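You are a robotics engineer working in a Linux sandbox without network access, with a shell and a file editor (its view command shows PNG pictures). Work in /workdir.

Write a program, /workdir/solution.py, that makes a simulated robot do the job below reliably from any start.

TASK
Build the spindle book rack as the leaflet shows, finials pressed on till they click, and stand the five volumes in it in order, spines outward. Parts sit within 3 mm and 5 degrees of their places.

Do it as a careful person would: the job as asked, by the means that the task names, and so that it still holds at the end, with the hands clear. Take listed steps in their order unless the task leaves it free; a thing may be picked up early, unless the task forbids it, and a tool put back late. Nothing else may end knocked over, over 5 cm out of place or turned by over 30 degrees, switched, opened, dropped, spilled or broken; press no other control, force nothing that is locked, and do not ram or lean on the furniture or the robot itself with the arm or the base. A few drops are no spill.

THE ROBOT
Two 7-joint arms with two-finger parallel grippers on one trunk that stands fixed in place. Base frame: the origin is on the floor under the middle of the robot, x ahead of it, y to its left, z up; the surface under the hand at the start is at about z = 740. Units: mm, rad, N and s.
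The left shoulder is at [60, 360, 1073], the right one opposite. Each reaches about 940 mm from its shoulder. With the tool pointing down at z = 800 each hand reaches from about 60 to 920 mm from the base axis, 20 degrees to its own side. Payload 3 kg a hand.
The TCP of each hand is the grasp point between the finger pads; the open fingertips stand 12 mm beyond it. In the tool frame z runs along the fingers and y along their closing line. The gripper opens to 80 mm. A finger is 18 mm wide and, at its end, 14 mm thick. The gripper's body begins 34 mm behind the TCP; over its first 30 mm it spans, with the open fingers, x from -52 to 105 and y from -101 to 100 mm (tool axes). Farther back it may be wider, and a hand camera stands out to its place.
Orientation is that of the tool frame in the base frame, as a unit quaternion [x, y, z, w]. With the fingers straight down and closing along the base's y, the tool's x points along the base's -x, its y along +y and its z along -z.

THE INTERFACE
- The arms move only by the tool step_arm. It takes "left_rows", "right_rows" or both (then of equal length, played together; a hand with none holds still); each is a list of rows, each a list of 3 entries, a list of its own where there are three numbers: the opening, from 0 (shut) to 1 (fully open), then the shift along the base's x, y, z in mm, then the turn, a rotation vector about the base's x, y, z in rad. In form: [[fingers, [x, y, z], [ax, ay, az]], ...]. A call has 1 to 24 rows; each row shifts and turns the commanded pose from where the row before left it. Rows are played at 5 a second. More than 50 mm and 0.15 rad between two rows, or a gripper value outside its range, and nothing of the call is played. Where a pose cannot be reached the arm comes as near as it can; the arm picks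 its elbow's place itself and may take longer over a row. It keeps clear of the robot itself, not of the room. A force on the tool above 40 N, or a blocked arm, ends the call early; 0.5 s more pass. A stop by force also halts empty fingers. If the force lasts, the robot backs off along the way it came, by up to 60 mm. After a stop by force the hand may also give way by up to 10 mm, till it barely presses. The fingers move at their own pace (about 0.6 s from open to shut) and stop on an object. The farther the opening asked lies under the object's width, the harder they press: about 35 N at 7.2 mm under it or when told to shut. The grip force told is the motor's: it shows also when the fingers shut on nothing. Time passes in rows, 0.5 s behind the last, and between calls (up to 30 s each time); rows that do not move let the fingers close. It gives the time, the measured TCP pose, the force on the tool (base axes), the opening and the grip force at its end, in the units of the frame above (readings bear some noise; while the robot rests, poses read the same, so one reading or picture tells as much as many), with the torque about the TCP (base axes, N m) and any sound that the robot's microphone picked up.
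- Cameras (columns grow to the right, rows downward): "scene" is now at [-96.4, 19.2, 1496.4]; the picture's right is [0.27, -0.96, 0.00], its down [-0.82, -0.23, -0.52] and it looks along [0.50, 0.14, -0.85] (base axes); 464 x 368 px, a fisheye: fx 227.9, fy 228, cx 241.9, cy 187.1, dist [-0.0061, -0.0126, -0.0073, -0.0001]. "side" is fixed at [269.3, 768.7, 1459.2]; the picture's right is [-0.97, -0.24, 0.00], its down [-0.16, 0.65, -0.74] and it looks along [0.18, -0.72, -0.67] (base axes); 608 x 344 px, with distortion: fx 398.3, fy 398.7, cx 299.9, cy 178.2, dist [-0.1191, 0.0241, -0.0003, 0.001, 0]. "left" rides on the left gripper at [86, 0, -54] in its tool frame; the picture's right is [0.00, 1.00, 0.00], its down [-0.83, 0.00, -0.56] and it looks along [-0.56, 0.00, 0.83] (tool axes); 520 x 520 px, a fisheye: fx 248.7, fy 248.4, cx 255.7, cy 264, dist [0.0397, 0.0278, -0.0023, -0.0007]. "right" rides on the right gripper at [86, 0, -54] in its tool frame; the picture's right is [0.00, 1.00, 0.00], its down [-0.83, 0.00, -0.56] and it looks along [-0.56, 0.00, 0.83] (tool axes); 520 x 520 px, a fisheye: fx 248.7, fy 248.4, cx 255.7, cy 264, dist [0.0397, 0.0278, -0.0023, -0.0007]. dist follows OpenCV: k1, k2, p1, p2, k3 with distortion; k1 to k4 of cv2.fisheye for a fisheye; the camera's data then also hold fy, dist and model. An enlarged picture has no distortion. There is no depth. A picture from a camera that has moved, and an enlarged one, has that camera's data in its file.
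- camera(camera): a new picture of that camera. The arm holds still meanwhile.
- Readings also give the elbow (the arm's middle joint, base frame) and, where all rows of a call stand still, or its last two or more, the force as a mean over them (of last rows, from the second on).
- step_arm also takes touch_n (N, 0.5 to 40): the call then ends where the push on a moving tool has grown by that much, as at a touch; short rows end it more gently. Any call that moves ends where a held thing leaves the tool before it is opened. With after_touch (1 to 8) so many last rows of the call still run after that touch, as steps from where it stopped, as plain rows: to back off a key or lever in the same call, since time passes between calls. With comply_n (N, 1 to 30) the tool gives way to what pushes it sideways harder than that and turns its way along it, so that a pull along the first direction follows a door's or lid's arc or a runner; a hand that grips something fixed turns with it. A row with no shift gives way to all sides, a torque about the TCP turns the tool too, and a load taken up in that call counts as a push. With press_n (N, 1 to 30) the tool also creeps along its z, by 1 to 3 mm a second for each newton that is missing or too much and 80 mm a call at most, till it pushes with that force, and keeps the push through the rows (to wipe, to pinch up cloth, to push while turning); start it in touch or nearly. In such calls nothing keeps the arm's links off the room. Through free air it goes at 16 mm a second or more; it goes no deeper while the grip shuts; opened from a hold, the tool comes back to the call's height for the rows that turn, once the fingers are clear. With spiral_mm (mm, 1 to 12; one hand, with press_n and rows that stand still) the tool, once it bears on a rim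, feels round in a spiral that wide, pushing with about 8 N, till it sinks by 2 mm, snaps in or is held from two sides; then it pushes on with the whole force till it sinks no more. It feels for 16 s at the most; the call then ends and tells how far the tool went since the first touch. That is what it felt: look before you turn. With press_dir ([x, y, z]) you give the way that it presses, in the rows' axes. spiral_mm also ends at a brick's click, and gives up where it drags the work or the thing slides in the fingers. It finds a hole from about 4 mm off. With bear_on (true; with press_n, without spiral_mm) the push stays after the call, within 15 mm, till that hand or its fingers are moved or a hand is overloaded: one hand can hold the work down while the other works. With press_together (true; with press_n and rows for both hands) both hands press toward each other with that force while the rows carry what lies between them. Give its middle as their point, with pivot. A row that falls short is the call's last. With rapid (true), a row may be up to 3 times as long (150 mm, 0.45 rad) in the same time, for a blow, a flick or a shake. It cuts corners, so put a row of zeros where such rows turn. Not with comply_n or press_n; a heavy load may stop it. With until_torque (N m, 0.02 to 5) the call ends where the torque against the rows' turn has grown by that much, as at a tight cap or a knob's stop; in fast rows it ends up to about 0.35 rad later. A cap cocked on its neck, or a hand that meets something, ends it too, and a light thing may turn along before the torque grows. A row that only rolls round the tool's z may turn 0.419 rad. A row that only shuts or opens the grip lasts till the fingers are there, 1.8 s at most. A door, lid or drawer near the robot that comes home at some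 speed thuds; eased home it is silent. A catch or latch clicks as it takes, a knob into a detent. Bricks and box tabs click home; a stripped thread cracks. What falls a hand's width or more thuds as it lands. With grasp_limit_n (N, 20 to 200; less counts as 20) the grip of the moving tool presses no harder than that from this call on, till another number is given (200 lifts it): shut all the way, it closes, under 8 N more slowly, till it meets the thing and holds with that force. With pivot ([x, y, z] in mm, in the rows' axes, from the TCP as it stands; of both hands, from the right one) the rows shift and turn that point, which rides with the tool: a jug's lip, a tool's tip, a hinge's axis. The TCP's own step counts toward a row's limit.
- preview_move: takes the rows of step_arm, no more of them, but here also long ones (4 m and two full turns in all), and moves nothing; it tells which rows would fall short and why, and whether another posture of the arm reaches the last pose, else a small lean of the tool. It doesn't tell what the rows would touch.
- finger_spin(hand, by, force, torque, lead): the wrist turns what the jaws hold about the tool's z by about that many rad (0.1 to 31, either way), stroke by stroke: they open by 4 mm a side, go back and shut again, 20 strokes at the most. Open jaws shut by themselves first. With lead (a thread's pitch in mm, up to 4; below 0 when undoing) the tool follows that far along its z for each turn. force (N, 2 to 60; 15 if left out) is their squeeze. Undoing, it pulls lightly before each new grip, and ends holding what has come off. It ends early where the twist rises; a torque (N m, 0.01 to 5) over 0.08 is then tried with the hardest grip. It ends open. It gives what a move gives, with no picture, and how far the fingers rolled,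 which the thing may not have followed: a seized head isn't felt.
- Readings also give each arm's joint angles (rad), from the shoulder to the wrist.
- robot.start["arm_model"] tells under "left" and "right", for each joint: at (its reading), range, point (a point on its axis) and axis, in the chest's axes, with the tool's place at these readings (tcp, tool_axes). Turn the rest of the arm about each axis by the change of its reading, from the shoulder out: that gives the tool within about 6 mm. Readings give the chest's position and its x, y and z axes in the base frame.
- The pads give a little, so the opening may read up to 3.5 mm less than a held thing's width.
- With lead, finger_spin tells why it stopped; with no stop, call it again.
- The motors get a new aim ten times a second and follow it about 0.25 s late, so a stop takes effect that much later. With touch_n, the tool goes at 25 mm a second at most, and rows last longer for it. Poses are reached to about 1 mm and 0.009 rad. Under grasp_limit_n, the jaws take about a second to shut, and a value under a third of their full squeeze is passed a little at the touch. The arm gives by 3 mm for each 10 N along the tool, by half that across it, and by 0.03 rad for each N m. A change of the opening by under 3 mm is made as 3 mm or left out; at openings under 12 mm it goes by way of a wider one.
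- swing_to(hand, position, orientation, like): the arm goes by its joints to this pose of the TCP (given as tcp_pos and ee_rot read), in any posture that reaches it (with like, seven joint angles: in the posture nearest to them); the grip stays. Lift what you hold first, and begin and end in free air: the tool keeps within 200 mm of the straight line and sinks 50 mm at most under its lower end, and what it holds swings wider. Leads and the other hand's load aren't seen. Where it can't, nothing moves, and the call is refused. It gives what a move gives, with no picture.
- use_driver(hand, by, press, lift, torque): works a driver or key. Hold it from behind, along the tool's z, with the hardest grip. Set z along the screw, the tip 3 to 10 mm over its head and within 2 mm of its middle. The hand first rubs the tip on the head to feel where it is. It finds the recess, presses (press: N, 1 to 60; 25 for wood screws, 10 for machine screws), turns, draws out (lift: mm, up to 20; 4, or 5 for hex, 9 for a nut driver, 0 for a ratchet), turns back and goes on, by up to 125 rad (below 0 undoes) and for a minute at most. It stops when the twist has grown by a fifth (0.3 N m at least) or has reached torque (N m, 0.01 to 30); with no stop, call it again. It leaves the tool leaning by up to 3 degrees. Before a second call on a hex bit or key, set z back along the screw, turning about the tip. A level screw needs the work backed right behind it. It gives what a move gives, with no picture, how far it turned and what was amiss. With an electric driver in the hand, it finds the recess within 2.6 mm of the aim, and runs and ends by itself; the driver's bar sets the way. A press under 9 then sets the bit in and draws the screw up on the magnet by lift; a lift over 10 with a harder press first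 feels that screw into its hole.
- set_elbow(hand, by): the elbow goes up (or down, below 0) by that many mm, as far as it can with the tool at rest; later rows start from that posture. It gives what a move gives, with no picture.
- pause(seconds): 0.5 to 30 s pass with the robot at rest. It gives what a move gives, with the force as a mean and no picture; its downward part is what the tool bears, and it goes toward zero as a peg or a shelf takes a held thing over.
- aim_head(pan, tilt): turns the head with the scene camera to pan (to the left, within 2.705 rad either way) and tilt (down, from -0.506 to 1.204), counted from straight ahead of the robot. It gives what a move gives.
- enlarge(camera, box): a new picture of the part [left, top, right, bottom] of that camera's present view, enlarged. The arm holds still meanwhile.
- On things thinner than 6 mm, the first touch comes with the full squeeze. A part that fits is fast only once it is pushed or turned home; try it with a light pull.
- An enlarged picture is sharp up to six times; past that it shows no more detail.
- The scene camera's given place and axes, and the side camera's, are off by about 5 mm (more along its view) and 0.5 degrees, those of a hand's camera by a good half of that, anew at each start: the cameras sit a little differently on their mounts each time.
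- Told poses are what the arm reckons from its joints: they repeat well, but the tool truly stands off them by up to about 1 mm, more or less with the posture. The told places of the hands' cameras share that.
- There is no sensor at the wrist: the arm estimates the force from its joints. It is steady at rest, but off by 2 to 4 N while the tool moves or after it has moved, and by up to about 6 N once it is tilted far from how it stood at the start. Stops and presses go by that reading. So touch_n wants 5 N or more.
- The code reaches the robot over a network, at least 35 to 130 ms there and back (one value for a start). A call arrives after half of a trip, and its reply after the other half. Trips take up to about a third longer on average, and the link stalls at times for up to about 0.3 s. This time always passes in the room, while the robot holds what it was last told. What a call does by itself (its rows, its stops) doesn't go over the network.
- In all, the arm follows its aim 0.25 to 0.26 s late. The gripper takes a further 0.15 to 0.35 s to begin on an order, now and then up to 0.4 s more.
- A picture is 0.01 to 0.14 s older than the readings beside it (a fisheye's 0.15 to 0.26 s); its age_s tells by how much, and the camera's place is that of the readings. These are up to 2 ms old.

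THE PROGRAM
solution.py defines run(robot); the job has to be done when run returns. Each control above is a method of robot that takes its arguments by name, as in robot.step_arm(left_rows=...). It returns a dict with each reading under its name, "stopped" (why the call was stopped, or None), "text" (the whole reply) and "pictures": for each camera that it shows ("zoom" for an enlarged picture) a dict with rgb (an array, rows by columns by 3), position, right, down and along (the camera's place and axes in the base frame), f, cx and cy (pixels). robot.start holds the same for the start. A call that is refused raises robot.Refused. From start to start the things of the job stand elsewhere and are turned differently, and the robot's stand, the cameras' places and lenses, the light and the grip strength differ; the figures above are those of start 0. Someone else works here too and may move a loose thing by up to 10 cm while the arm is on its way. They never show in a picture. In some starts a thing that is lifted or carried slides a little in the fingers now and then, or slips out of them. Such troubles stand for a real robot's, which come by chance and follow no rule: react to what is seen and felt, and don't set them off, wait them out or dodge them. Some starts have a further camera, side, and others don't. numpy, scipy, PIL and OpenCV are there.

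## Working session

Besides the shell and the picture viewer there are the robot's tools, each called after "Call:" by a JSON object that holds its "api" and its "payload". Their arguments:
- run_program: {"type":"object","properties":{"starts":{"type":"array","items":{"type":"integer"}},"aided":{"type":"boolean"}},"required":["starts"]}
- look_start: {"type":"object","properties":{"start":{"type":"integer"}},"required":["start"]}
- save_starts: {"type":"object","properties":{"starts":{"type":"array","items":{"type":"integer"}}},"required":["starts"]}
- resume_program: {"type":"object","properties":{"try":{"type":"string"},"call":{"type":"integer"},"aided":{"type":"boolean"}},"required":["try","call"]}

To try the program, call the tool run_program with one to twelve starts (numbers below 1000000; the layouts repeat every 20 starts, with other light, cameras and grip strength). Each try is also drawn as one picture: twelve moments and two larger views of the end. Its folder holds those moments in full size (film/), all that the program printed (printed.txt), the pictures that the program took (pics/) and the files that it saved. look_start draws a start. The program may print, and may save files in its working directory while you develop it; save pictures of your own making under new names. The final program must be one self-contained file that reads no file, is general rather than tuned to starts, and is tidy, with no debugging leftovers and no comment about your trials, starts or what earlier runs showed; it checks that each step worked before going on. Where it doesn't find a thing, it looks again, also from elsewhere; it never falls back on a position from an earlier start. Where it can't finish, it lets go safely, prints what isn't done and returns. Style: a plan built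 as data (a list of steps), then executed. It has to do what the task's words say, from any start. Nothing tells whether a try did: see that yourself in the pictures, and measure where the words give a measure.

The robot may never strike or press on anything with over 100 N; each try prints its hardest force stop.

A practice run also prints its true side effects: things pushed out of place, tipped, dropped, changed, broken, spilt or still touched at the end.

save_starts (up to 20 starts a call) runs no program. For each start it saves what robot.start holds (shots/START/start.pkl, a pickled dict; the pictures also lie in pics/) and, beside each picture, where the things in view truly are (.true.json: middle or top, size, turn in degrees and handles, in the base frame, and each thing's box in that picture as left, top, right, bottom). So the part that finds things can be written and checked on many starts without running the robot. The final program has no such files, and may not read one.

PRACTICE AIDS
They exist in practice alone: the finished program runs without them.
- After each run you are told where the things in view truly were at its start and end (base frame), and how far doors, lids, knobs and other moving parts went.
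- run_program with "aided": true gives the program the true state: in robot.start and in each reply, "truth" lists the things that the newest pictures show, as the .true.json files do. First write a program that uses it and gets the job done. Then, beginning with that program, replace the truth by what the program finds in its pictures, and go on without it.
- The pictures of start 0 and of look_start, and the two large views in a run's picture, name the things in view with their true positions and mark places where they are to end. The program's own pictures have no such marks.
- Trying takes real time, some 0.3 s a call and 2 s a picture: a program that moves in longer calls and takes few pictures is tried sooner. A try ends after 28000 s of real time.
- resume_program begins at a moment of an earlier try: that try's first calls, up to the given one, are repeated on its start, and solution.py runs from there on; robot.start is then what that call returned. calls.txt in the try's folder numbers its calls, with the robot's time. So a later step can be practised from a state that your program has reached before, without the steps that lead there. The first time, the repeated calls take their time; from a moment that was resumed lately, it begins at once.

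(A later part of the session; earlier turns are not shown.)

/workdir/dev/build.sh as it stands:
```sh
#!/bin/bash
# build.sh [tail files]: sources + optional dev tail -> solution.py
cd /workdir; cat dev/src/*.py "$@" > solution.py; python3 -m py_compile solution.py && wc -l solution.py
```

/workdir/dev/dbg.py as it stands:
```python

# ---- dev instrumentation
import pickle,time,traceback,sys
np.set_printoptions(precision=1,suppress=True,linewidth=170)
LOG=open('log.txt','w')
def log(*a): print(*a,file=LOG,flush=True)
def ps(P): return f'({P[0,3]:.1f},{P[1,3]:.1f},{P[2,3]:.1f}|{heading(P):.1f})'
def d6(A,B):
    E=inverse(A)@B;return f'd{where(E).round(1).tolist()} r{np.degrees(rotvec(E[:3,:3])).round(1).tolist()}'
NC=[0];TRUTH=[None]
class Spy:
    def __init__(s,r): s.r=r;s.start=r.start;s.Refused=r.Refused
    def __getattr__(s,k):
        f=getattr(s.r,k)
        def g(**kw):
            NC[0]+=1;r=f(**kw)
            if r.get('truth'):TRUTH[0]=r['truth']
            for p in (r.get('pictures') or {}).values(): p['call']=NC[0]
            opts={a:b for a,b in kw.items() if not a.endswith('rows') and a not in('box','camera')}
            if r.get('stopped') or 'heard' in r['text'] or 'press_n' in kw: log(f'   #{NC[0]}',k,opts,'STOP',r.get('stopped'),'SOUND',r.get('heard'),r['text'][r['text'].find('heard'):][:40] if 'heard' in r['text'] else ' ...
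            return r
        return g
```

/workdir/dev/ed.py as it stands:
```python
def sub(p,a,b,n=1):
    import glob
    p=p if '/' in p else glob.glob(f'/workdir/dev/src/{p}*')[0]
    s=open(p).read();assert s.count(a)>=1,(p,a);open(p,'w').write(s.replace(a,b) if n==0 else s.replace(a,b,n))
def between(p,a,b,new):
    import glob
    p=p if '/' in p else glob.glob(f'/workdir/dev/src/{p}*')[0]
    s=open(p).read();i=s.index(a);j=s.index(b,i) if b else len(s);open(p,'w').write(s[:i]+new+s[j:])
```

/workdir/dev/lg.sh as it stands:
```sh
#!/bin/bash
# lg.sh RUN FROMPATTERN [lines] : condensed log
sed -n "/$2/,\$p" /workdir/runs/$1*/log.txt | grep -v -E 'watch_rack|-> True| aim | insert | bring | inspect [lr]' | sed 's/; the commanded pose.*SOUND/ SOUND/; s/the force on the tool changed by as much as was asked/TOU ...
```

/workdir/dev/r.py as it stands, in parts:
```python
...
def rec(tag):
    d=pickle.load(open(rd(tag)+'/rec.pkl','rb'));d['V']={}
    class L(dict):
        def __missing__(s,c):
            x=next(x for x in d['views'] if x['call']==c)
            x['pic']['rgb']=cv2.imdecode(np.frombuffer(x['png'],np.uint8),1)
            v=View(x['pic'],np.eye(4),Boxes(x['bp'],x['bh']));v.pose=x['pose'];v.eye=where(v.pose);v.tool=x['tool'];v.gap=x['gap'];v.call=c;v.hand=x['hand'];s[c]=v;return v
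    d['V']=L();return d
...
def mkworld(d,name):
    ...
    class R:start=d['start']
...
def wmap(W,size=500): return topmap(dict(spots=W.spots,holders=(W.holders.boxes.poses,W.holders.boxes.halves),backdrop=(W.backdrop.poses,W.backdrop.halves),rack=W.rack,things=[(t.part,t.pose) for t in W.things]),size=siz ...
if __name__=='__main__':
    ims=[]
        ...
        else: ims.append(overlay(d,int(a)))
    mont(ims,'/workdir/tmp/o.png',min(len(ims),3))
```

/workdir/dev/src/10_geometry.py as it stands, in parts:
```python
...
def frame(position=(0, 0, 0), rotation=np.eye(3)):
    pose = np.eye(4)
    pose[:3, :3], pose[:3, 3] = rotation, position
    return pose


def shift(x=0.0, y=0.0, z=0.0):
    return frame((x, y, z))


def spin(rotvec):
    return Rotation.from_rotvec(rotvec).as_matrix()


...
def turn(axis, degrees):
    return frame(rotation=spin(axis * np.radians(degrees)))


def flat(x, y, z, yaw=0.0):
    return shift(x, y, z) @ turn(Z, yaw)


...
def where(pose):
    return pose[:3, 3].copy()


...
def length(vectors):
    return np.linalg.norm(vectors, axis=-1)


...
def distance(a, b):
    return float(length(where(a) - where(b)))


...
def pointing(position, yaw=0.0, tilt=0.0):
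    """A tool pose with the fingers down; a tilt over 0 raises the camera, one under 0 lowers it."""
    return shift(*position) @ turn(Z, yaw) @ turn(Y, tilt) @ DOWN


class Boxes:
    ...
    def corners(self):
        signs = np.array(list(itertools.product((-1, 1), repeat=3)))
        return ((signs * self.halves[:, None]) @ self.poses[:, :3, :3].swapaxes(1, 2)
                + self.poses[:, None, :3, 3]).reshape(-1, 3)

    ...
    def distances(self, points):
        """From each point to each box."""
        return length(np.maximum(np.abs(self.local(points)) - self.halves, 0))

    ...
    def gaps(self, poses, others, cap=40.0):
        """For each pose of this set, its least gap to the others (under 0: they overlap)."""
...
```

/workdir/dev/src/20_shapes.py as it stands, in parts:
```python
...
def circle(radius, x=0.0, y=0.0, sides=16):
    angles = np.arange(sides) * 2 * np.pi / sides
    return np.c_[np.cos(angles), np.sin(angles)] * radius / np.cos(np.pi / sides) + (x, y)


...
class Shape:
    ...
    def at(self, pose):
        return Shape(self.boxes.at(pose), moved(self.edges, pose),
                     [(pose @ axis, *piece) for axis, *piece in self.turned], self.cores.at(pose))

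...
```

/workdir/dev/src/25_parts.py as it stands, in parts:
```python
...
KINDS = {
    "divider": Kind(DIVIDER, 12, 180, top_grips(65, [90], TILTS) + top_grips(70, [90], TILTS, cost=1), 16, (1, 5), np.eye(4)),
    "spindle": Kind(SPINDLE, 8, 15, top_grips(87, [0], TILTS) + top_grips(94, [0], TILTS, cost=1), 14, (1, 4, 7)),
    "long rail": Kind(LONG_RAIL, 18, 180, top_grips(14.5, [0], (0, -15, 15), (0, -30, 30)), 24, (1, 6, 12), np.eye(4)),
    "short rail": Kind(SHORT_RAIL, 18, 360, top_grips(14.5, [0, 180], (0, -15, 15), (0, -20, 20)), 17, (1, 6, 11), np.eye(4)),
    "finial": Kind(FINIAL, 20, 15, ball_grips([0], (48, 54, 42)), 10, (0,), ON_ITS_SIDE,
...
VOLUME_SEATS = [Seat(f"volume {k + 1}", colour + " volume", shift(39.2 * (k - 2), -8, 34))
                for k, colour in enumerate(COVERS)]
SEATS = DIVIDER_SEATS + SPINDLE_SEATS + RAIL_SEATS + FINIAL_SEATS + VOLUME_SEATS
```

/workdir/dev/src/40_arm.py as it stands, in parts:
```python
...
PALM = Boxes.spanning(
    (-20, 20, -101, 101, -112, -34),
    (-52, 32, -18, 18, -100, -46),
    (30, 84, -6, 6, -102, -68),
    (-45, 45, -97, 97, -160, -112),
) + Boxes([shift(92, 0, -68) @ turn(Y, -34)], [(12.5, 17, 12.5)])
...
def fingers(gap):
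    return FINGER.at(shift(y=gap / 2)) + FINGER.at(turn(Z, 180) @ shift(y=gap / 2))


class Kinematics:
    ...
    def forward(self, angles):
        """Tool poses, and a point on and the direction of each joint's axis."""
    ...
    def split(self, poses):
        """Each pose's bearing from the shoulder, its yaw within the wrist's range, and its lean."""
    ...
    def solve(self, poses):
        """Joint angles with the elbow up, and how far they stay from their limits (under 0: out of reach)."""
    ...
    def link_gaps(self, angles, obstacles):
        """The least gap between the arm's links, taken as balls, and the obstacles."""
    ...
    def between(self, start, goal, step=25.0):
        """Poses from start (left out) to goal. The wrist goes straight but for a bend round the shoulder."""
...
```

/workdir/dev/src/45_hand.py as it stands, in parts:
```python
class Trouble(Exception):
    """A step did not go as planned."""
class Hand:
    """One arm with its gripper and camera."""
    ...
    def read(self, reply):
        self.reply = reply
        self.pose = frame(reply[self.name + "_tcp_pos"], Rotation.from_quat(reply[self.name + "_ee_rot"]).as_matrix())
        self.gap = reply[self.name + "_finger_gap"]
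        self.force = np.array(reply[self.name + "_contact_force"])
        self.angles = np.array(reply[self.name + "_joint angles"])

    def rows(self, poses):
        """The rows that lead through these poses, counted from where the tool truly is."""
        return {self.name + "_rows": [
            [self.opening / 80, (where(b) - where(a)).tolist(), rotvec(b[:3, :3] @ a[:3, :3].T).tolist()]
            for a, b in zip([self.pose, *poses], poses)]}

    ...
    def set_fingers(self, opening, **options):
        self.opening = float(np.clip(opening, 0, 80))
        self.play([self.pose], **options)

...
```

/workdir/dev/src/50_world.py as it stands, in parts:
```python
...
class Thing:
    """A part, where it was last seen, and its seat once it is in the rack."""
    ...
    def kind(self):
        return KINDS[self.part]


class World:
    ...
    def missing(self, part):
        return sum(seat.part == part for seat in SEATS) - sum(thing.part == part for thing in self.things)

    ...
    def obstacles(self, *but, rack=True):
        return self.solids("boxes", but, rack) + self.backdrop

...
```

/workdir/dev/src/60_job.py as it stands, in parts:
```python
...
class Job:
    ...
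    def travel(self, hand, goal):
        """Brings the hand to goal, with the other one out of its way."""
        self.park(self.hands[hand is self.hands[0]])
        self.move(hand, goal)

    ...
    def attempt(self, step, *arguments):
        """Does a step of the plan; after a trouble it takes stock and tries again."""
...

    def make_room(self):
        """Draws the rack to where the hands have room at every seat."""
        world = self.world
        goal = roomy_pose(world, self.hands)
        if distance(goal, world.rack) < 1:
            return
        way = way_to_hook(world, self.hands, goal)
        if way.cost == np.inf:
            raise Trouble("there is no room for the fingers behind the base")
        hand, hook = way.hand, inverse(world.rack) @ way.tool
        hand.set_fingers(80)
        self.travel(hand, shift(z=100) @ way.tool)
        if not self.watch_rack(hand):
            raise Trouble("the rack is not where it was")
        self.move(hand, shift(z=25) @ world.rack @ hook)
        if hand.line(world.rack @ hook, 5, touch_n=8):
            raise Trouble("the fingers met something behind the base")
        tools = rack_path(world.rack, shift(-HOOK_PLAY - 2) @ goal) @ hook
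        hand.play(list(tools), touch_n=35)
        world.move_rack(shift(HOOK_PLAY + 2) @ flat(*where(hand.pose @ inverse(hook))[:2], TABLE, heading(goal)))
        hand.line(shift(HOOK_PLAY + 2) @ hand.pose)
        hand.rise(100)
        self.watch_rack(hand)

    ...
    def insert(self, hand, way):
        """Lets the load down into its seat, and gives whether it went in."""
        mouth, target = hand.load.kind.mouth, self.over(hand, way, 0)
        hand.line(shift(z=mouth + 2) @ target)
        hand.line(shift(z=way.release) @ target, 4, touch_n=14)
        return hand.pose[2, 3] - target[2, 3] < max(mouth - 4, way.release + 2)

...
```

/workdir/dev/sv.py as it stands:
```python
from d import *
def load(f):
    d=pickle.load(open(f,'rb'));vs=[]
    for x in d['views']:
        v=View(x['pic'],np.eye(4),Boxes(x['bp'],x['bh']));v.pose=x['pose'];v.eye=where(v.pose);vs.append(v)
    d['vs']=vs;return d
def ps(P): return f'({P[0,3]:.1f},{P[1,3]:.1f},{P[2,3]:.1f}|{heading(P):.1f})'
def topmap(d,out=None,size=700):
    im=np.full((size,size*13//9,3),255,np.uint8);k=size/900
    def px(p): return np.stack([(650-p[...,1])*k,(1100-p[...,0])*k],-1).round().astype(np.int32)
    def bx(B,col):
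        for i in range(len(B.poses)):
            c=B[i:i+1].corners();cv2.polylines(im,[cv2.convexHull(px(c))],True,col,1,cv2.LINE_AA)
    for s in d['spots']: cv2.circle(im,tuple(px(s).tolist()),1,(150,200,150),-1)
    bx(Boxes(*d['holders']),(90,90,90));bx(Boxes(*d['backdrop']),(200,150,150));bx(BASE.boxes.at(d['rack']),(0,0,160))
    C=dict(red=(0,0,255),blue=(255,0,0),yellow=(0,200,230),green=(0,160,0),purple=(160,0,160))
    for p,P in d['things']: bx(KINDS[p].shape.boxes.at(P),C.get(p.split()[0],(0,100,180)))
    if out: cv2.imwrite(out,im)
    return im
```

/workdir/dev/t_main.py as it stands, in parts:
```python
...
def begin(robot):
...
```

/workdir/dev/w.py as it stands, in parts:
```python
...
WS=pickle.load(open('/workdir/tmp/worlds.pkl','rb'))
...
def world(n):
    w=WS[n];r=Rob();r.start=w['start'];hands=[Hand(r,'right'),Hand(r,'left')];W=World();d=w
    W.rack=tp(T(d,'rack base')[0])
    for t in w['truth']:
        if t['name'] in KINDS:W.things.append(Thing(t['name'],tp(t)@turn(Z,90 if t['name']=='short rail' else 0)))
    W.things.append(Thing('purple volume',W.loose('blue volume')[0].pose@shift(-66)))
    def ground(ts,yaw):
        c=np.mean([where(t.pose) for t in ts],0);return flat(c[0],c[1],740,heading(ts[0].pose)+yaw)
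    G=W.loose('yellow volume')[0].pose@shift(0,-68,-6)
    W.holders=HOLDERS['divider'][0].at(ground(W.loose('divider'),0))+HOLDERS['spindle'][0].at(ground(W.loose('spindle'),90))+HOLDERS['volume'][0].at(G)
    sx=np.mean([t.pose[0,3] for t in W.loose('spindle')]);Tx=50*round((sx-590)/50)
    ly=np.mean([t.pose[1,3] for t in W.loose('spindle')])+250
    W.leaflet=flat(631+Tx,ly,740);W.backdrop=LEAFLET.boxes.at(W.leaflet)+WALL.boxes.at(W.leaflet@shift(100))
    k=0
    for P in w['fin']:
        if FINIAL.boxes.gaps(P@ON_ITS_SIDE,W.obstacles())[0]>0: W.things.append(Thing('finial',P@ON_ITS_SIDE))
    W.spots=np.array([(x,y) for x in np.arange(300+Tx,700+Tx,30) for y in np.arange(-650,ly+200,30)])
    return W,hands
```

```bash
cd /workdir; dev/lg.sh 035 install 150 150 | grep -v re_rack
```

```text
#508 install volume 1
 #508 grasp red volume(555.9,336.2,746.0|-88.5) Way[left c2.8 [556.0, 336.0, 886.0] yaw2 lean[0.0, 0.0] rel0.0]
  resting @514 s0.93 d[-0.1, 1.7, 0.3] r[0.0, 0.0, -0.0]
  -> None gap23.9 
   load @522 s0.88 d[0.2, 0.5, 0.4] r[0.1, 0.0, 0.1] T[-0.9, -0.3, -0.6] y0 t0
  -> Way[left c1.5 [494.0, 87.0, 913.0] yaw4 lean[-0.0, -0.0] rel1]  
  load @527 s0.82 d[-0.2, -0.8, -0.3] r[-0.3, 0.0, -0.1] T[0.0, 0.7, -0.4] y0 t0
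  load @530 s0.80 d[0.2, 0.1, 0.1] r[-0.0, -0.1, -0.0] T[-0.5, 0.5, -0.1] y0 t0
 #530 shelve left Way[left c1.5 [494.0, 87.0, 913.0] yaw4 lean[-0.0, -0.0] rel1]
  inspect @538 s0.86 d[-0.2, -0.9, 0.1] r[-0.3, -0.4, 0.2] T[-0.3, 0.6, -0.3] y0 t0
  -> (-0.2,-0.9,0.1|0.2)  
#538 install volume 2
 #538 grasp blue volume(422.6,233.5,746.0|-88.5) Way[right c3.7 [423.0, 234.0, 886.0] yaw2 lean[0.0, 0.0] rel0.0]
  resting @547 s0.93 d[-0.1, 1.3, 0.4] r[0.0, 0.0, -0.0]
  -> None gap23.9 
   load @555 s0.89 d[0.7, -1.7, 0.2] r[-0.7, -0.3, 0.1] T[1.1, 0.4, -1.1] y-0 t0
  -> Way[right c1.7 [496.0, 47.0, 915.0] yaw4 lean[0.0, 0.0] rel1]  
  load @560 s0.85 d[-1.1, 0.4, -0.2] r[0.1, 0.4, -0.1] T[0.2, -0.0, -0.5] y0 t1
  load @563 s0.82 d[-0.1, 0.6, -0.7] r[0.6, 0.0, 0.1] T[1.1, 0.0, 0.5] y-0 t1
 #563 shelve right Way[right c1.7 [496.0, 47.0, 915.0] yaw4 lean[0.0, 0.0] rel1]
  inspect @571 s0.88 d[-0.3, -0.1, -0.2] r[-0.1, -0.3, 0.7] T[0.3, 1.1, -0.6] y0 t0
  -> (-0.3,-0.1,-0.2|0.7)  
#571 install volume 3
 #571 grasp yellow volume(557.7,270.2,746.0|-88.5) Way[left c2.9 [558.0, 270.0, 886.0] yaw2 lean[0.0, 0.0] rel0.0]
  resting @579 s0.89 d[-0.1, 1.9, -0.3] r[0.0, 0.0, -0.1]
  -> None gap23.9 
   load @587 s0.83 d[-1.0, 0.2, 0.5] r[-0.2, 0.5, -0.1] T[-0.9, -0.1, -0.5] y0 t0
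  -> Way[left c1.7 [499.0, 8.0, 916.0] yaw3 lean[0.0, 0.0] rel1]  
  load @592 s0.81 d[-0.5, -2.0, -1.2] r[-0.3, 0.1, -0.0] T[0.7, -0.3, 1.3] y-0 t0
  load @595 s0.82 d[-0.2, -0.2, -0.2] r[0.1, 0.1, 0.1] T[1.0, -0.5, 1.3] y-0 t1
 #595 shelve left Way[left c1.7 [499.0, 8.0, 916.0] yaw3 lean[0.0, 0.0] rel1]
  inspect @603 s0.80 d[-0.9, 0.9, -1.3] r[-0.1, 0.6, -0.2] T[0.9, -0.4, -1.4] y-0 t0
  -> (-0.9,0.9,-1.3|-0.2)  
#603 install volume 4
 #603 grasp green volume(559.5,204.2,746.0|-88.5) Way[left c4.7 [559.0, 204.0, 887.0] yaw2 lean[-0.0, 15.0] rel0.0]
  resting @609 s0.86 d[-0.1, 1.1, 0.3] r[0.0, 0.0, -0.1]
  -> None gap23.9 
   load @617 s0.93 d[0.4, -1.2, 0.9] r[-0.4, 0.0, 0.2] T[0.6, 0.8, -1.1] y-0 t0
  -> Way[left c1.7 [501.0, -31.0, 917.0] yaw4 lean[0.0, 15.0] rel1]  
  load @622 s0.84 d[-0.1, -0.2, -0.1] r[-0.0, 0.0, -0.1] T[0.7, 0.1, -1.5] y0 t0
  load @625 s0.88 d[-0.3, 0.6, -0.3] r[0.0, 0.0, -0.0] T[0.9, -0.5, -1.1] y-0 t1
  load @628 s0.85 d[0.2, 0.0, 0.5] r[0.1, -0.0, -0.2] T[0.9, -0.3, -0.9] y-0 t1
 #629 shelve left Way[left c1.7 [501.0, -31.0, 917.0] yaw4 lean[0.0, 15.0] rel1]
  inspect @637 s0.84 d[-0.0, -0.3, -0.3] r[-0.2, -0.0, 0.3] T[-0.0, -0.3, -1.2] y1 t0
  -> (-0.0,-0.3,-0.3|0.3)  
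#637 install volume 5
 #637 grasp purple volume(420.8,299.5,746.0|-88.5) Way[right c3.7 [421.0, 300.0, 886.0] yaw2 lean[0.0, 0.0] rel0.0]
  resting @646 s0.93 d[-0.1, 1.7, -0.2] r[0.0, 0.0, -0.0]
  -> None gap23.9 
   load @654 s0.90 d[0.2, -0.5, 0.4] r[-0.4, -0.1, -0.1]
  -> Way[right c1.5 [504.0, -70.0, 916.0] yaw4 lean[-0.0, 0.0] rel1]  
  load @659 s0.82 d[-0.1, -1.1, -0.4] r[-0.4, 0.0, 0.1]
  load @662 s0.83 d[-0.2, -0.3, -0.2] r[-0.1, 0.1, -0.1]
 #662 shelve right Way[right c1.5 [504.0, -70.0, 916.0] yaw4 lean[-0.0, 0.0] rel1]
  inspect @670 s0.85 d[0.5, 0.3, -0.1] r[0.5, -0.1, 0.3]
  -> (0.5,0.3,-0.1|0.3)  
```

```bash
cd /workdir/dev; cat > dry.py <<'E'
# dry run of the planner: python3 dry.py SPEC... (layout number, or 'gN' generated, or a run tag)
import time,traceback
from w import *
from sv import ps
from r import rec,mkworld,wmap
class Fake:
    class Refused(Exception):pass
    def __init__(s,start):
        s.start=start;s.P={};s.gap={'left':80.,'right':80.};s.job=None;s.notes=[];s.rows=0
    def reply(s,**k):
        r=dict(stopped=None,text='',**k)
        for n,P in s.P.items(): r.update({n+'_tcp_pos':where(P),n+'_ee_rot':Rotation.from_matrix(P[:3,:3]).as_quat(),n+'_finger_gap':s.gap[n],n+'_contact_force':[0,0,0],n+'_joint angles':np.zeros(7)})
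        return r
    def preview_move(s,**k): return dict(text='')
    def pause(s,**k): return s.reply()
    def step_arm(s,left_rows=None,right_rows=None,**o):
        n='left' if left_rows else 'right';rows=left_rows or right_rows;h=s.job.hands[n=='left'];W=s.job.world;Ps=[]
        for f,d,r in rows:
            if length(np.array(d))>50 or length(np.array(r))>.15: raise s.Refused('row too long')
            P=s.P[n];s.P[n]=frame(where(P)+d,spin(r)@P[:3,:3]);Ps.append(s.P[n]);s.rows+=1
        if f==0 and s.gap[n]!=0 and not h.load:
            near=[t for t in W.things if t.kind.shape.boxes.at(t.pose).distances(where(s.P[n])).min()<6];s.gap[n]=near[0].kind.width if near else 0
        elif f>0: s.gap[n]=f*80
        Ps=np.array(Ps);who=[x.name for x in traceback.extract_stack() if x.name in('push_on','press','make_room','shelve','shove','draw')]
        sp=h.kinematics.solve(Ps)[1].min()
        if sp<0: s.notes.append(f'REACH {n} {ps(Ps[-1])} {who}')
        if not who and not o.get('touch_n',99)<9:
            near=[t for t in W.things if t is h.load or t.kind.shape.boxes.at(t.pose).distances(Ps[:,:3,3]).min()<8 or t.seat in VOLUME_SEATS and Ps[:,2,3].min()>910]
            g=(PALM+fingers(s.gap[n])).gaps(Ps,W.obstacles(*near)).min()
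            if g<-0.5: s.notes.append(f'HIT {g:.0f} {n} {ps(Ps[-1])} {[x.name for x in traceback.extract_stack()][-6:-2]}')
        return s.reply(heard='snap' if o.get('touch_n')==28 else None)
Hand.look=lambda s,p=None:None
class Dry(Job):
    def sight(s,h,t):pass
    def measure_rack(s,*a,**k):return True
    def watch_rack(s,h):return True
    def measure_pin(s,*a):return True
    def inspect(s,*a):return np.eye(4)
    def look_round(s):pass
    def recover(s):
        s.robot.notes.append('trouble: '+s.last);Job.recover(s)
    def relocate(s,t,a,b):
        s.robot.notes.append('~'+t.part[:5]);Job.relocate(s,t,a,b)
_T=Trouble.__init__
def gen(k):
    rng=np.random.default_rng(k);W,hands=world(k%20 if k%20!=17 else 16);lx,ly,_=where(W.leaflet)
    W.things=[t for t in W.things if 'rail' not in t.part and t.part!='finial']
    if rng.random()<.15:W.rack=W.rack@turn(Z,180)
    for p in['long rail']+['short rail']*2+['finial']*4: add(W,p,rng)
    return W,hands
def add(W,p,rng):
    lx,ly,_=where(W.leaflet);K=KINDS[p]
    while 1:
        yaw=rng.uniform(0,360) if p=='finial' or p=='short rail' and rng.random()<.3 else 90+rng.normal(0,7)+180*rng.integers(2)
        P=flat(lx+rng.uniform(-375,50),ly+rng.uniform(-450,190),740,yaw)@K.rest;c=K.shape.boxes.at(P).corners()
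        if K.shape.boxes.gaps(P,W.obstacles())[0]>10 and c[:,0].min()>lx-395 and c[:,0].max()<lx+65: W.things.append(Thing(p,P));return
def make(spec):
    if spec[0]=='g':return gen(int(spec[1:]))+(WS[0]['start'],)
    if '_' in spec: d=rec(spec);return mkworld(d,0)+(d['start'],)
    n=int(spec);W,hands=world(n)
    if n==17: W.leaflet=W.leaflet@shift(50);W.backdrop=W.backdrop.at(shift(50));W.spots=W.spots+(50,0)
    rng=np.random.default_rng(n)
    while W.missing('finial')>0:add(W,'finial',rng)
    return W,hands,WS[n]['start']
def dry(spec):
    W,hands,start=make(spec);R=Fake(start);job=R.job=Dry(R);job.world=W;r0=W.rack;t=time.time();im0=wmap(W,400)
    if spec[0]=='g' or '_' not in spec:
        lx,ly,_=where(W.leaflet);W.spots=np.array([(x,y) for x in np.arange(lx-360,lx+60,30) for y in np.arange(-670,ly+200,30)])
    for h in job.hands: h.pose=R.P[h.name]=h.home
    def ti(s,m):job.last=m;_T(s,m)
    Trouble.__init__=ti;res='ok'
    for name,step,*a in PLAN[1:]:
        if step.__name__=='check':continue
        try: job.attempt(getattr(Dry,step.__name__),*a)
        except (Trouble,R.Refused) as e: res=f'FAIL {name}: {e}';break
    notes=[n for k,n in enumerate(R.notes) if n not in R.notes[:k] or n[0]=='~']
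    print(spec,res,f'{time.time()-t:.0f}s drawn {distance(r0,W.rack):.0f}',' '.join(n for n in notes if n[0]=='~'),*[n for n in notes if n[0]!='~'][:4],flush=True)
    cv2.imwrite(f'/workdir/tmp/dry_{spec}.png',np.hstack([im0,wmap(W,400)]));return job
if __name__=='__main__':
    for s in sys.argv[1:]:dry(s)
E
cat > src/70_run.py <<'E'


# ---------------------------------------------------------------- the plan

PLAN = [
    ("find the parts", Job.survey),
    ("move loose parts out of the way", Job.clear),
    ("draw the base clear of the leaflet", Job.make_room),
    *[(f"fit {seat.name}", Job.install, seat) for seat in SEATS],
    ("take the hands away", Job.withdraw),
]


def run(robot):
    job = Job(robot)
    for done, (name, *step) in enumerate(PLAN):
        try:
            job.attempt(*step)
        except (Trouble, robot.Refused) as trouble:
            job.abandon()
            print(f"Could not {name}: {trouble}.")
            print("Not done:", ", ".join(name for name, *_ in PLAN[done:]))
            return
    print("The rack is built and the five volumes stand in it.")
E
export OMP_NUM_THREADS=1 OPENBLAS_NUM_THREADS=1; (python3 dry.py 0 1 2 3 4 5 6 7 8 9 > ../tmp/dryA.txt 2>&1 &) ; timeout 550 python3 dry.py 10 11 12 13 14 15 16 17 18 19 2>&1 | cut -c1-330; cut -c1-330 ../tmp/dryA.txt
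```

```text
10 ok 17s drawn 0 ~short ~short ~finia HIT -6 right (733.1,151.1,855.5|-139.0) ['install', 'place', 'let_go', 'set_fingers'] HIT -6 right (718.9,-51.4,855.5|-139.0) ['install', 'place', 'let_go', 'set_fingers']
11 ok 17s drawn 30 ~long  ~finia ~finia HIT -6 right (794.9,108.1,855.5|-155.0) ['install', 'place', 'let_go', 'set_fingers'] HIT -3 right (777.2,-94.1,855.5|-155.0) ['install', 'place', 'let_go', 'set_fingers']
12 FAIL fit front right finial: the finial cannot be got at 16s drawn 10 ~long  ~finia HIT -6 right (679.6,168.4,855.5|-141.0) ['install', 'place', 'let_go', 'set_fingers'] HIT -3 right (711.3,-32.1,855.5|-141.0) ['install', 'place', 'let_go', 'set_fingers'] trouble: the finial cannot be got at
13 ok 21s drawn 30 ~short ~short ~finia ~finia HIT -6 right (598.4,206.9,855.5|-135.0) ['install', 'place', 'let_go', 'set_fingers'] HIT -6 left (599.8,14.1,855.5|120.0) ['install', 'place', 'let_go', 'set_fingers'] HIT -2 right (487.8,2.9,855.5|-120.0) ['install', 'place', 'let_go', 'set_fingers']
14 ok 19s drawn 30 ~short ~finia ~finia ~finia HIT -6 right (604.5,175.2,855.5|-141.0) ['install', 'place', 'let_go', 'set_fingers'] HIT -3 right (582.4,-25.3,855.5|-156.0) ['install', 'place', 'let_go', 'set_fingers'] HIT -2 left (474.2,-5.1,855.5|114.0) ['install', 'place', 'let_go', 'set_fingers']
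15 FAIL fit back rail: the long rail cannot be got at 13s drawn 20  trouble: the long rail cannot be got at
16 FAIL fit right rail: the short rail cannot be got at 13s drawn 20 ~long  trouble: the short rail cannot be got at
17 ok 20s drawn 40 ~long  ~finia ~finia HIT -9 right (693.3,158.3,855.5|-105.0) ['install', 'place', 'let_go', 'set_fingers'] HIT -6 right (690.4,-43.1,855.5|-135.0) ['install', 'place', 'let_go', 'set_fingers']
18 ok 16s drawn 10 ~long  ~finia ~finia HIT -6 right (704.5,112.6,855.5|-138.0) ['install', 'place', 'let_go', 'set_fingers'] HIT -6 left (693.2,-82.3,855.5|147.0) ['install', 'place', 'let_go', 'set_fingers']
19 ok 18s drawn 10 ~long  ~finia ~finia ~finia HIT -9 right (553.0,129.5,855.5|-106.0) ['install', 'place', 'let_go', 'set_fingers'] HIT -6 right (551.1,-73.7,855.5|-91.0) ['install', 'place', 'let_go', 'set_fingers'] HIT -1 right (271.0,74.5,795.3|-50.0) ['set_down', 'let_go', 'rise', 'line']
0 FAIL fit right rail: the short rail cannot be got at 16s drawn 20 ~long  trouble: the short rail cannot be got at
1 FAIL fit right rail: the short rail cannot be got at 14s drawn 0  trouble: the short rail cannot be got at
2 ok 15s drawn 30 ~finia HIT -6 left (747.4,233.3,855.5|-150.0) ['install', 'place', 'let_go', 'set_fingers'] HIT -3 right (747.4,30.3,855.5|-150.0) ['install', 'place', 'let_go', 'set_fingers'] HIT -5 right (642.7,27.3,855.5|-75.0) ['install', 'place', 'let_go', 'set_fingers']
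3 ok 19s drawn 20 ~finia ~finia ~finia HIT -6 right (598.5,167.2,855.5|-138.0) ['install', 'place', 'let_go', 'set_fingers'] HIT -6 right (587.9,-35.6,855.5|-138.0) ['install', 'place', 'let_go', 'set_fingers'] HIT -2 left (477.9,-19.6,855.5|117.0) ['install', 'place', 'let_go', 'set_fingers']
4 FAIL fit right rail: the short rail cannot be got at 15s drawn 30 ~long  trouble: the short rail cannot be got at
5 ok 16s drawn 20 ~long  HIT -6 right (747.4,150.3,855.5|-150.0) ['install', 'place', 'let_go', 'set_fingers'] HIT -3 right (747.4,-52.7,855.5|-150.0) ['install', 'place', 'let_go', 'set_fingers'] HIT -5 right (642.7,-55.7,855.5|-75.0) ['install', 'place', 'let_go', 'set_fingers']
6 ok 19s drawn 40 ~long  ~short HIT -6 right (596.8,154.5,855.5|-137.0) ['install', 'place', 'let_go', 'set_fingers'] HIT -5 right (594.2,-50.4,855.5|-92.0) ['install', 'place', 'let_go', 'set_fingers'] HIT -5 right (486.9,-44.8,855.5|-47.0) ['install', 'place', 'let_go', 'set_fingers']
7 FAIL fit front right finial: the finial cannot be got at 18s drawn 20 ~long  ~finia HIT -6 right (548.1,161.7,855.5|-151.0) ['install', 'place', 'let_go', 'set_fingers'] HIT -6 left (547.1,-32.5,855.5|119.0) ['install', 'place', 'let_go', 'set_fingers'] trouble: the finial cannot be got at
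8 ok 18s drawn 20 ~long  ~finia ~finia ~finia ~finia HIT -6 right (756.5,129.2,855.5|-138.0) ['install', 'place', 'let_go', 'set_fingers'] HIT -6 left (745.2,-65.7,855.5|147.0) ['install', 'place', 'let_go', 'set_fingers']
9 ok 18s drawn 0 ~short ~finia HIT -5 right (492.1,16.0,855.5|-59.0) ['install', 'place', 'let_go', 'set_fingers'] HIT -6 right (480.8,219.9,855.5|-134.0) ['install', 'place', 'let_go', 'set_fingers'] HIT -5 right (599.2,17.2,855.5|-104.0) ['install', 'place', 'let_go', 'set_fingers'] HIT -6 right (592.7,221.8,855.5|-134.0) ['in
```

```bash
cd /workdir/dev; python3 - <<'E'
from ed import *
sub('/workdir/dev/dry.py',"        Ps=np.array(Ps);who","        if o.get('touch_n')==28:s.P[n]=shift(z=11)@s.P[n]\n        Ps=np.array(Ps);who")
import cv2,numpy as np
ims=[cv2.imread(f'/workdir/tmp/dry_{n}.png') for n in (0,1,4,16,7,12)]
cv2.imwrite('/workdir/tmp/o.png',np.vstack([np.hstack(ims[i:i+2]) for i in (0,2,4)])[:, :])
E
```

```text
(no output)
```

View /workdir/tmp/o.png

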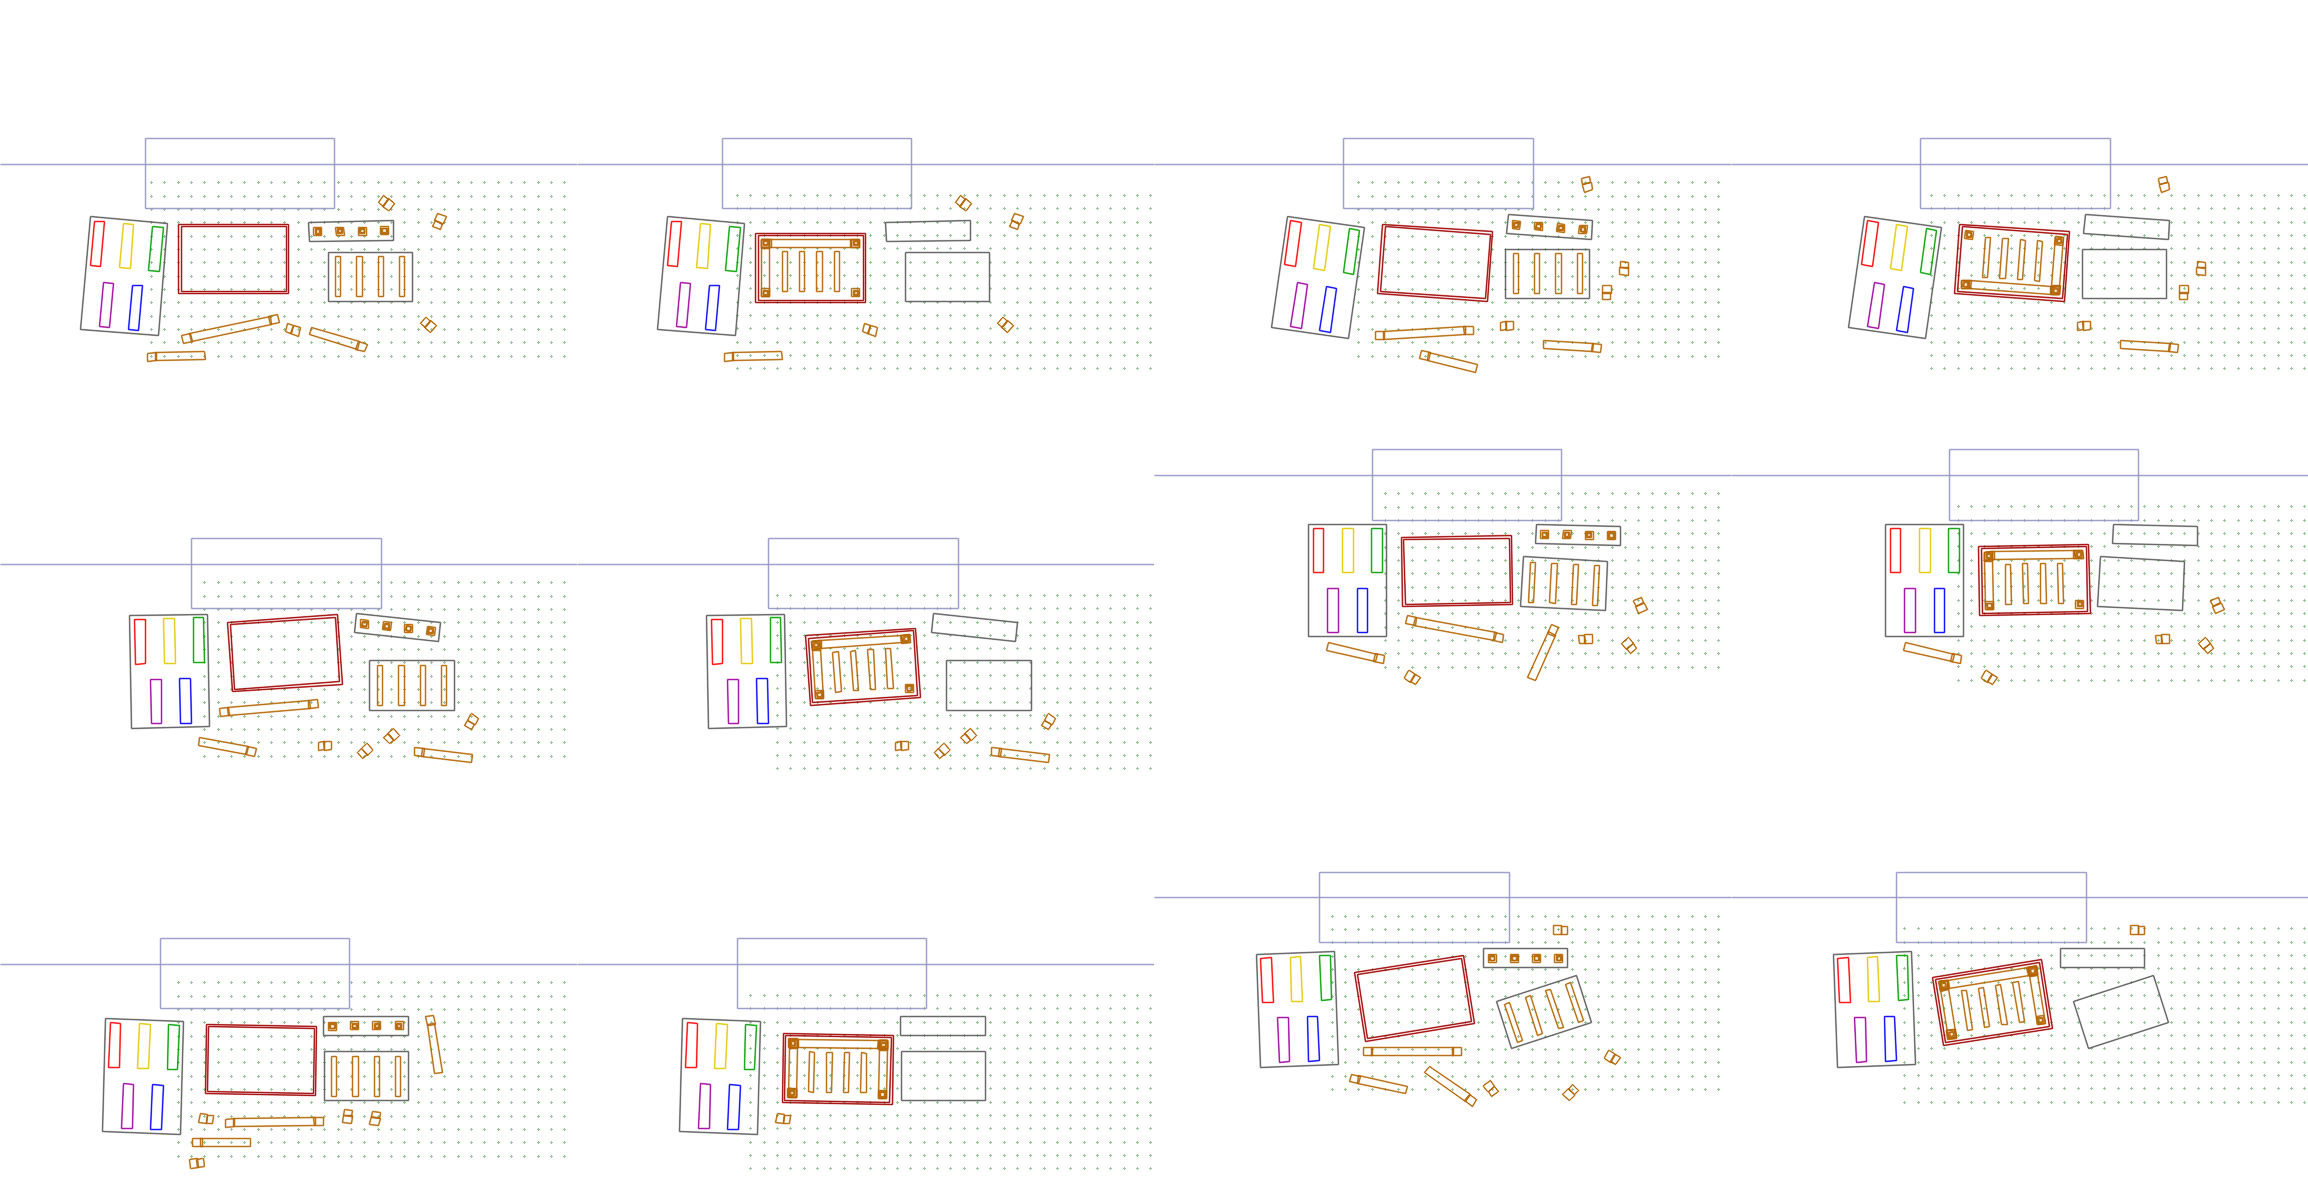

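```bash
cd /workdir; cat > dev/t_x.py <<'E'
def run(robot):
    job=begin(robot);R,L=job.hands;W=job.world;out=[];rng=np.random.default_rng(0)
    for h in job.hands:h.set_fingers(28)
    for h,o in((L,R),(R,L)):
        job.travel(h,pointing((450,60*h.side,960)));n=0
        while n<220:
            P=pointing((rng.uniform(170,420),-h.side*rng.uniform(60,480),756),rng.uniform(-180,180),rng.choice([0,0,15,-15,22,-22,48]))
            legs=h.kinematics.between(h.pose,shift(z=150)@P,40)+h.kinematics.between(shift(z=150)@P,P,40)
            a,sp=h.kinematics.solve(np.array(legs))
            if sp.min()<.1: continue
            g=min(h.kinematics.link_gaps(a,h.other_arm).min(),PALM.gaps(np.array(legs),h.other_arm,200).min())
            if g>45:continue
            some=legs[::-(len(legs)//24+1)][::-1];n+=1
            out.append((h.name,np.array(some),robot.preview_move(**h.rows(some))['text'],o.angles))
    pickle.dump(out,open('prev.pkl','wb'))
E
dev/build.sh dev/dbg.py dev/t_main.py dev/t_x.py
```

```text
1971 solution.py
```

Call:
{"api": "run_program", "payload": {"starts": [0], "aided": true}}

```text
start 0: the program ran to its end; ended at 82 s after 453 calls; force stops 0; side effects: none; picture: runs/036_start0/film.png
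truly, at the start (base frame, mm): rack base middle [518.0, 125.0, 757.0], turned -90.0 degrees; spindle middle [580.0, -64.0, 796.0], turned 1.0 degrees; spindle middle [581.0, -114.0, 796.0], turned 1.0 degrees; spindle middle [581.0, -164.0, 796.0], turned 1.0 degrees; spindle middle [582.0, -214.0, 796.0], turned 1.0 degrees; long rail middle [361.0, 132.0, 747.0], turned -78.0 degrees; short rail middle [299.0, 255.0, 747.0], turned 1.0 degrees; short rail middle [337.0, -110.0, 747.0], turned 163.0 degrees; divider middle [478.0, -110.0, 784.0], turned -90.0 degrees; divider middle [478.0, -158.0, 784.0], turned -90.0 degrees; divider middle [478.0, -206.0, 784.0], turned -90.0 degrees; divider middle [478.0, -254.0, 784.0], turned -90.0 degrees; red volume middle [553.0, 432.0, 817.0], turned -95.0 degrees; blue volume middle [409.0, 346.0, 817.0], turned -95.0 degrees; yellow volume middle [547.0, 366.0, 817.0], turned -95.0 degrees; green volume middle [541.0, 300.0, 817.0], turned -95.0 degrees
truly, at the end (base frame, mm): rack base middle [518.0, 125.0, 757.0], turned -90.0 degrees; spindle middle [580.0, -64.0, 796.0], turned 1.0 degrees; spindle middle [581.0, -114.0, 796.0], turned 1.0 degrees; spindle middle [581.0, -164.0, 796.0], turned 1.0 degrees; spindle middle [582.0, -214.0, 796.0], turned 1.0 degrees; long rail middle [361.0, 132.0, 747.0], turned -78.0 degrees; short rail middle [299.0, 255.0, 747.0], turned 1.0 degrees; short rail middle [337.0, -110.0, 747.0], turned 163.0 degrees; divider middle [478.0, -110.0, 784.0], turned -90.0 degrees; divider middle [478.0, -158.0, 784.0], turned -90.0 degrees; divider middle [478.0, -206.0, 784.0], turned -90.0 degrees; divider middle [478.0, -254.0, 784.0], turned -90.0 degrees; red volume middle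 [553.0, 432.0, 817.0], turned -95.0 degrees; blue volume middle [409.0, 346.0, 817.0], turned -95.0 degrees; yellow volume middle [547.0, 366.0, 817.0], turned -95.0 degrees; green volume middle [541.0, 300.0, 817.0], turned -95.0 degrees
```

```bash
cd /workdir/dev; cat > ../tmp/t10.py <<'E'
import sys;sys.path.insert(0,'/workdir/dev')
from w import *
import re,collections
D=pickle.load(open('/workdir/runs/036_start0/prev.pkl','rb'));W,(R,L)=world(0);H=dict(left=L,right=R)
print(collections.Counter(re.sub(r'[\d.]+','',t[t.find('(row'):].split(';')[0]) if 'short' in t else t for _,_,t,_ in D))
print(D[0][3],D[-1][3],R.kinematics.solve(R.home)[0])
im=np.full((700,1400,3),255,np.uint8)
for n,P,t,qa in D:
    h=H[n];a,_=h.kinematics.solve(P);T_,p,ax=h.kinematics.forward(a)
    bad='short' in t;k=int(re.search(r'\(row (\d+)',t)[1])-1 if bad else len(P)-1
    col=(0,160,0) if not bad else (0,0,255) if 'other arm' in t else (255,0,0) if 'itself' in t or 'body' in t else (0,200,255)
    for j,q in enumerate((T_[k,:3,3],p[k,6]-T_[k,:3,2]*60)):
        cv2.circle(im,(int(700*j+ 60-q[1]*h.side*1.2+20),int(650-q[0]*1.2)),4,col,-1)
for j in(0,1):cv2.circle(im,(int(700*j+80+360*1.2),int(650-72)),10,(0,0,0),2)
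cv2.imwrite('/workdir/tmp/o.png',im)
E
python3 ../tmp/t10.py
```

```text
Counter({'every row is in reach': 277, '(row : the arm would meet the other arm': 152, "(row : the arm would meet the robot's body": 11})
[-0.41 -0.71 -0.86  2.65 -0.6   1.08  0.48] [-0.75 -0.55 -0.55  2.68 -0.33  0.97  0.27] [[-1.3  -0.47 -0.    2.69  0.    0.93  0.01]]
```

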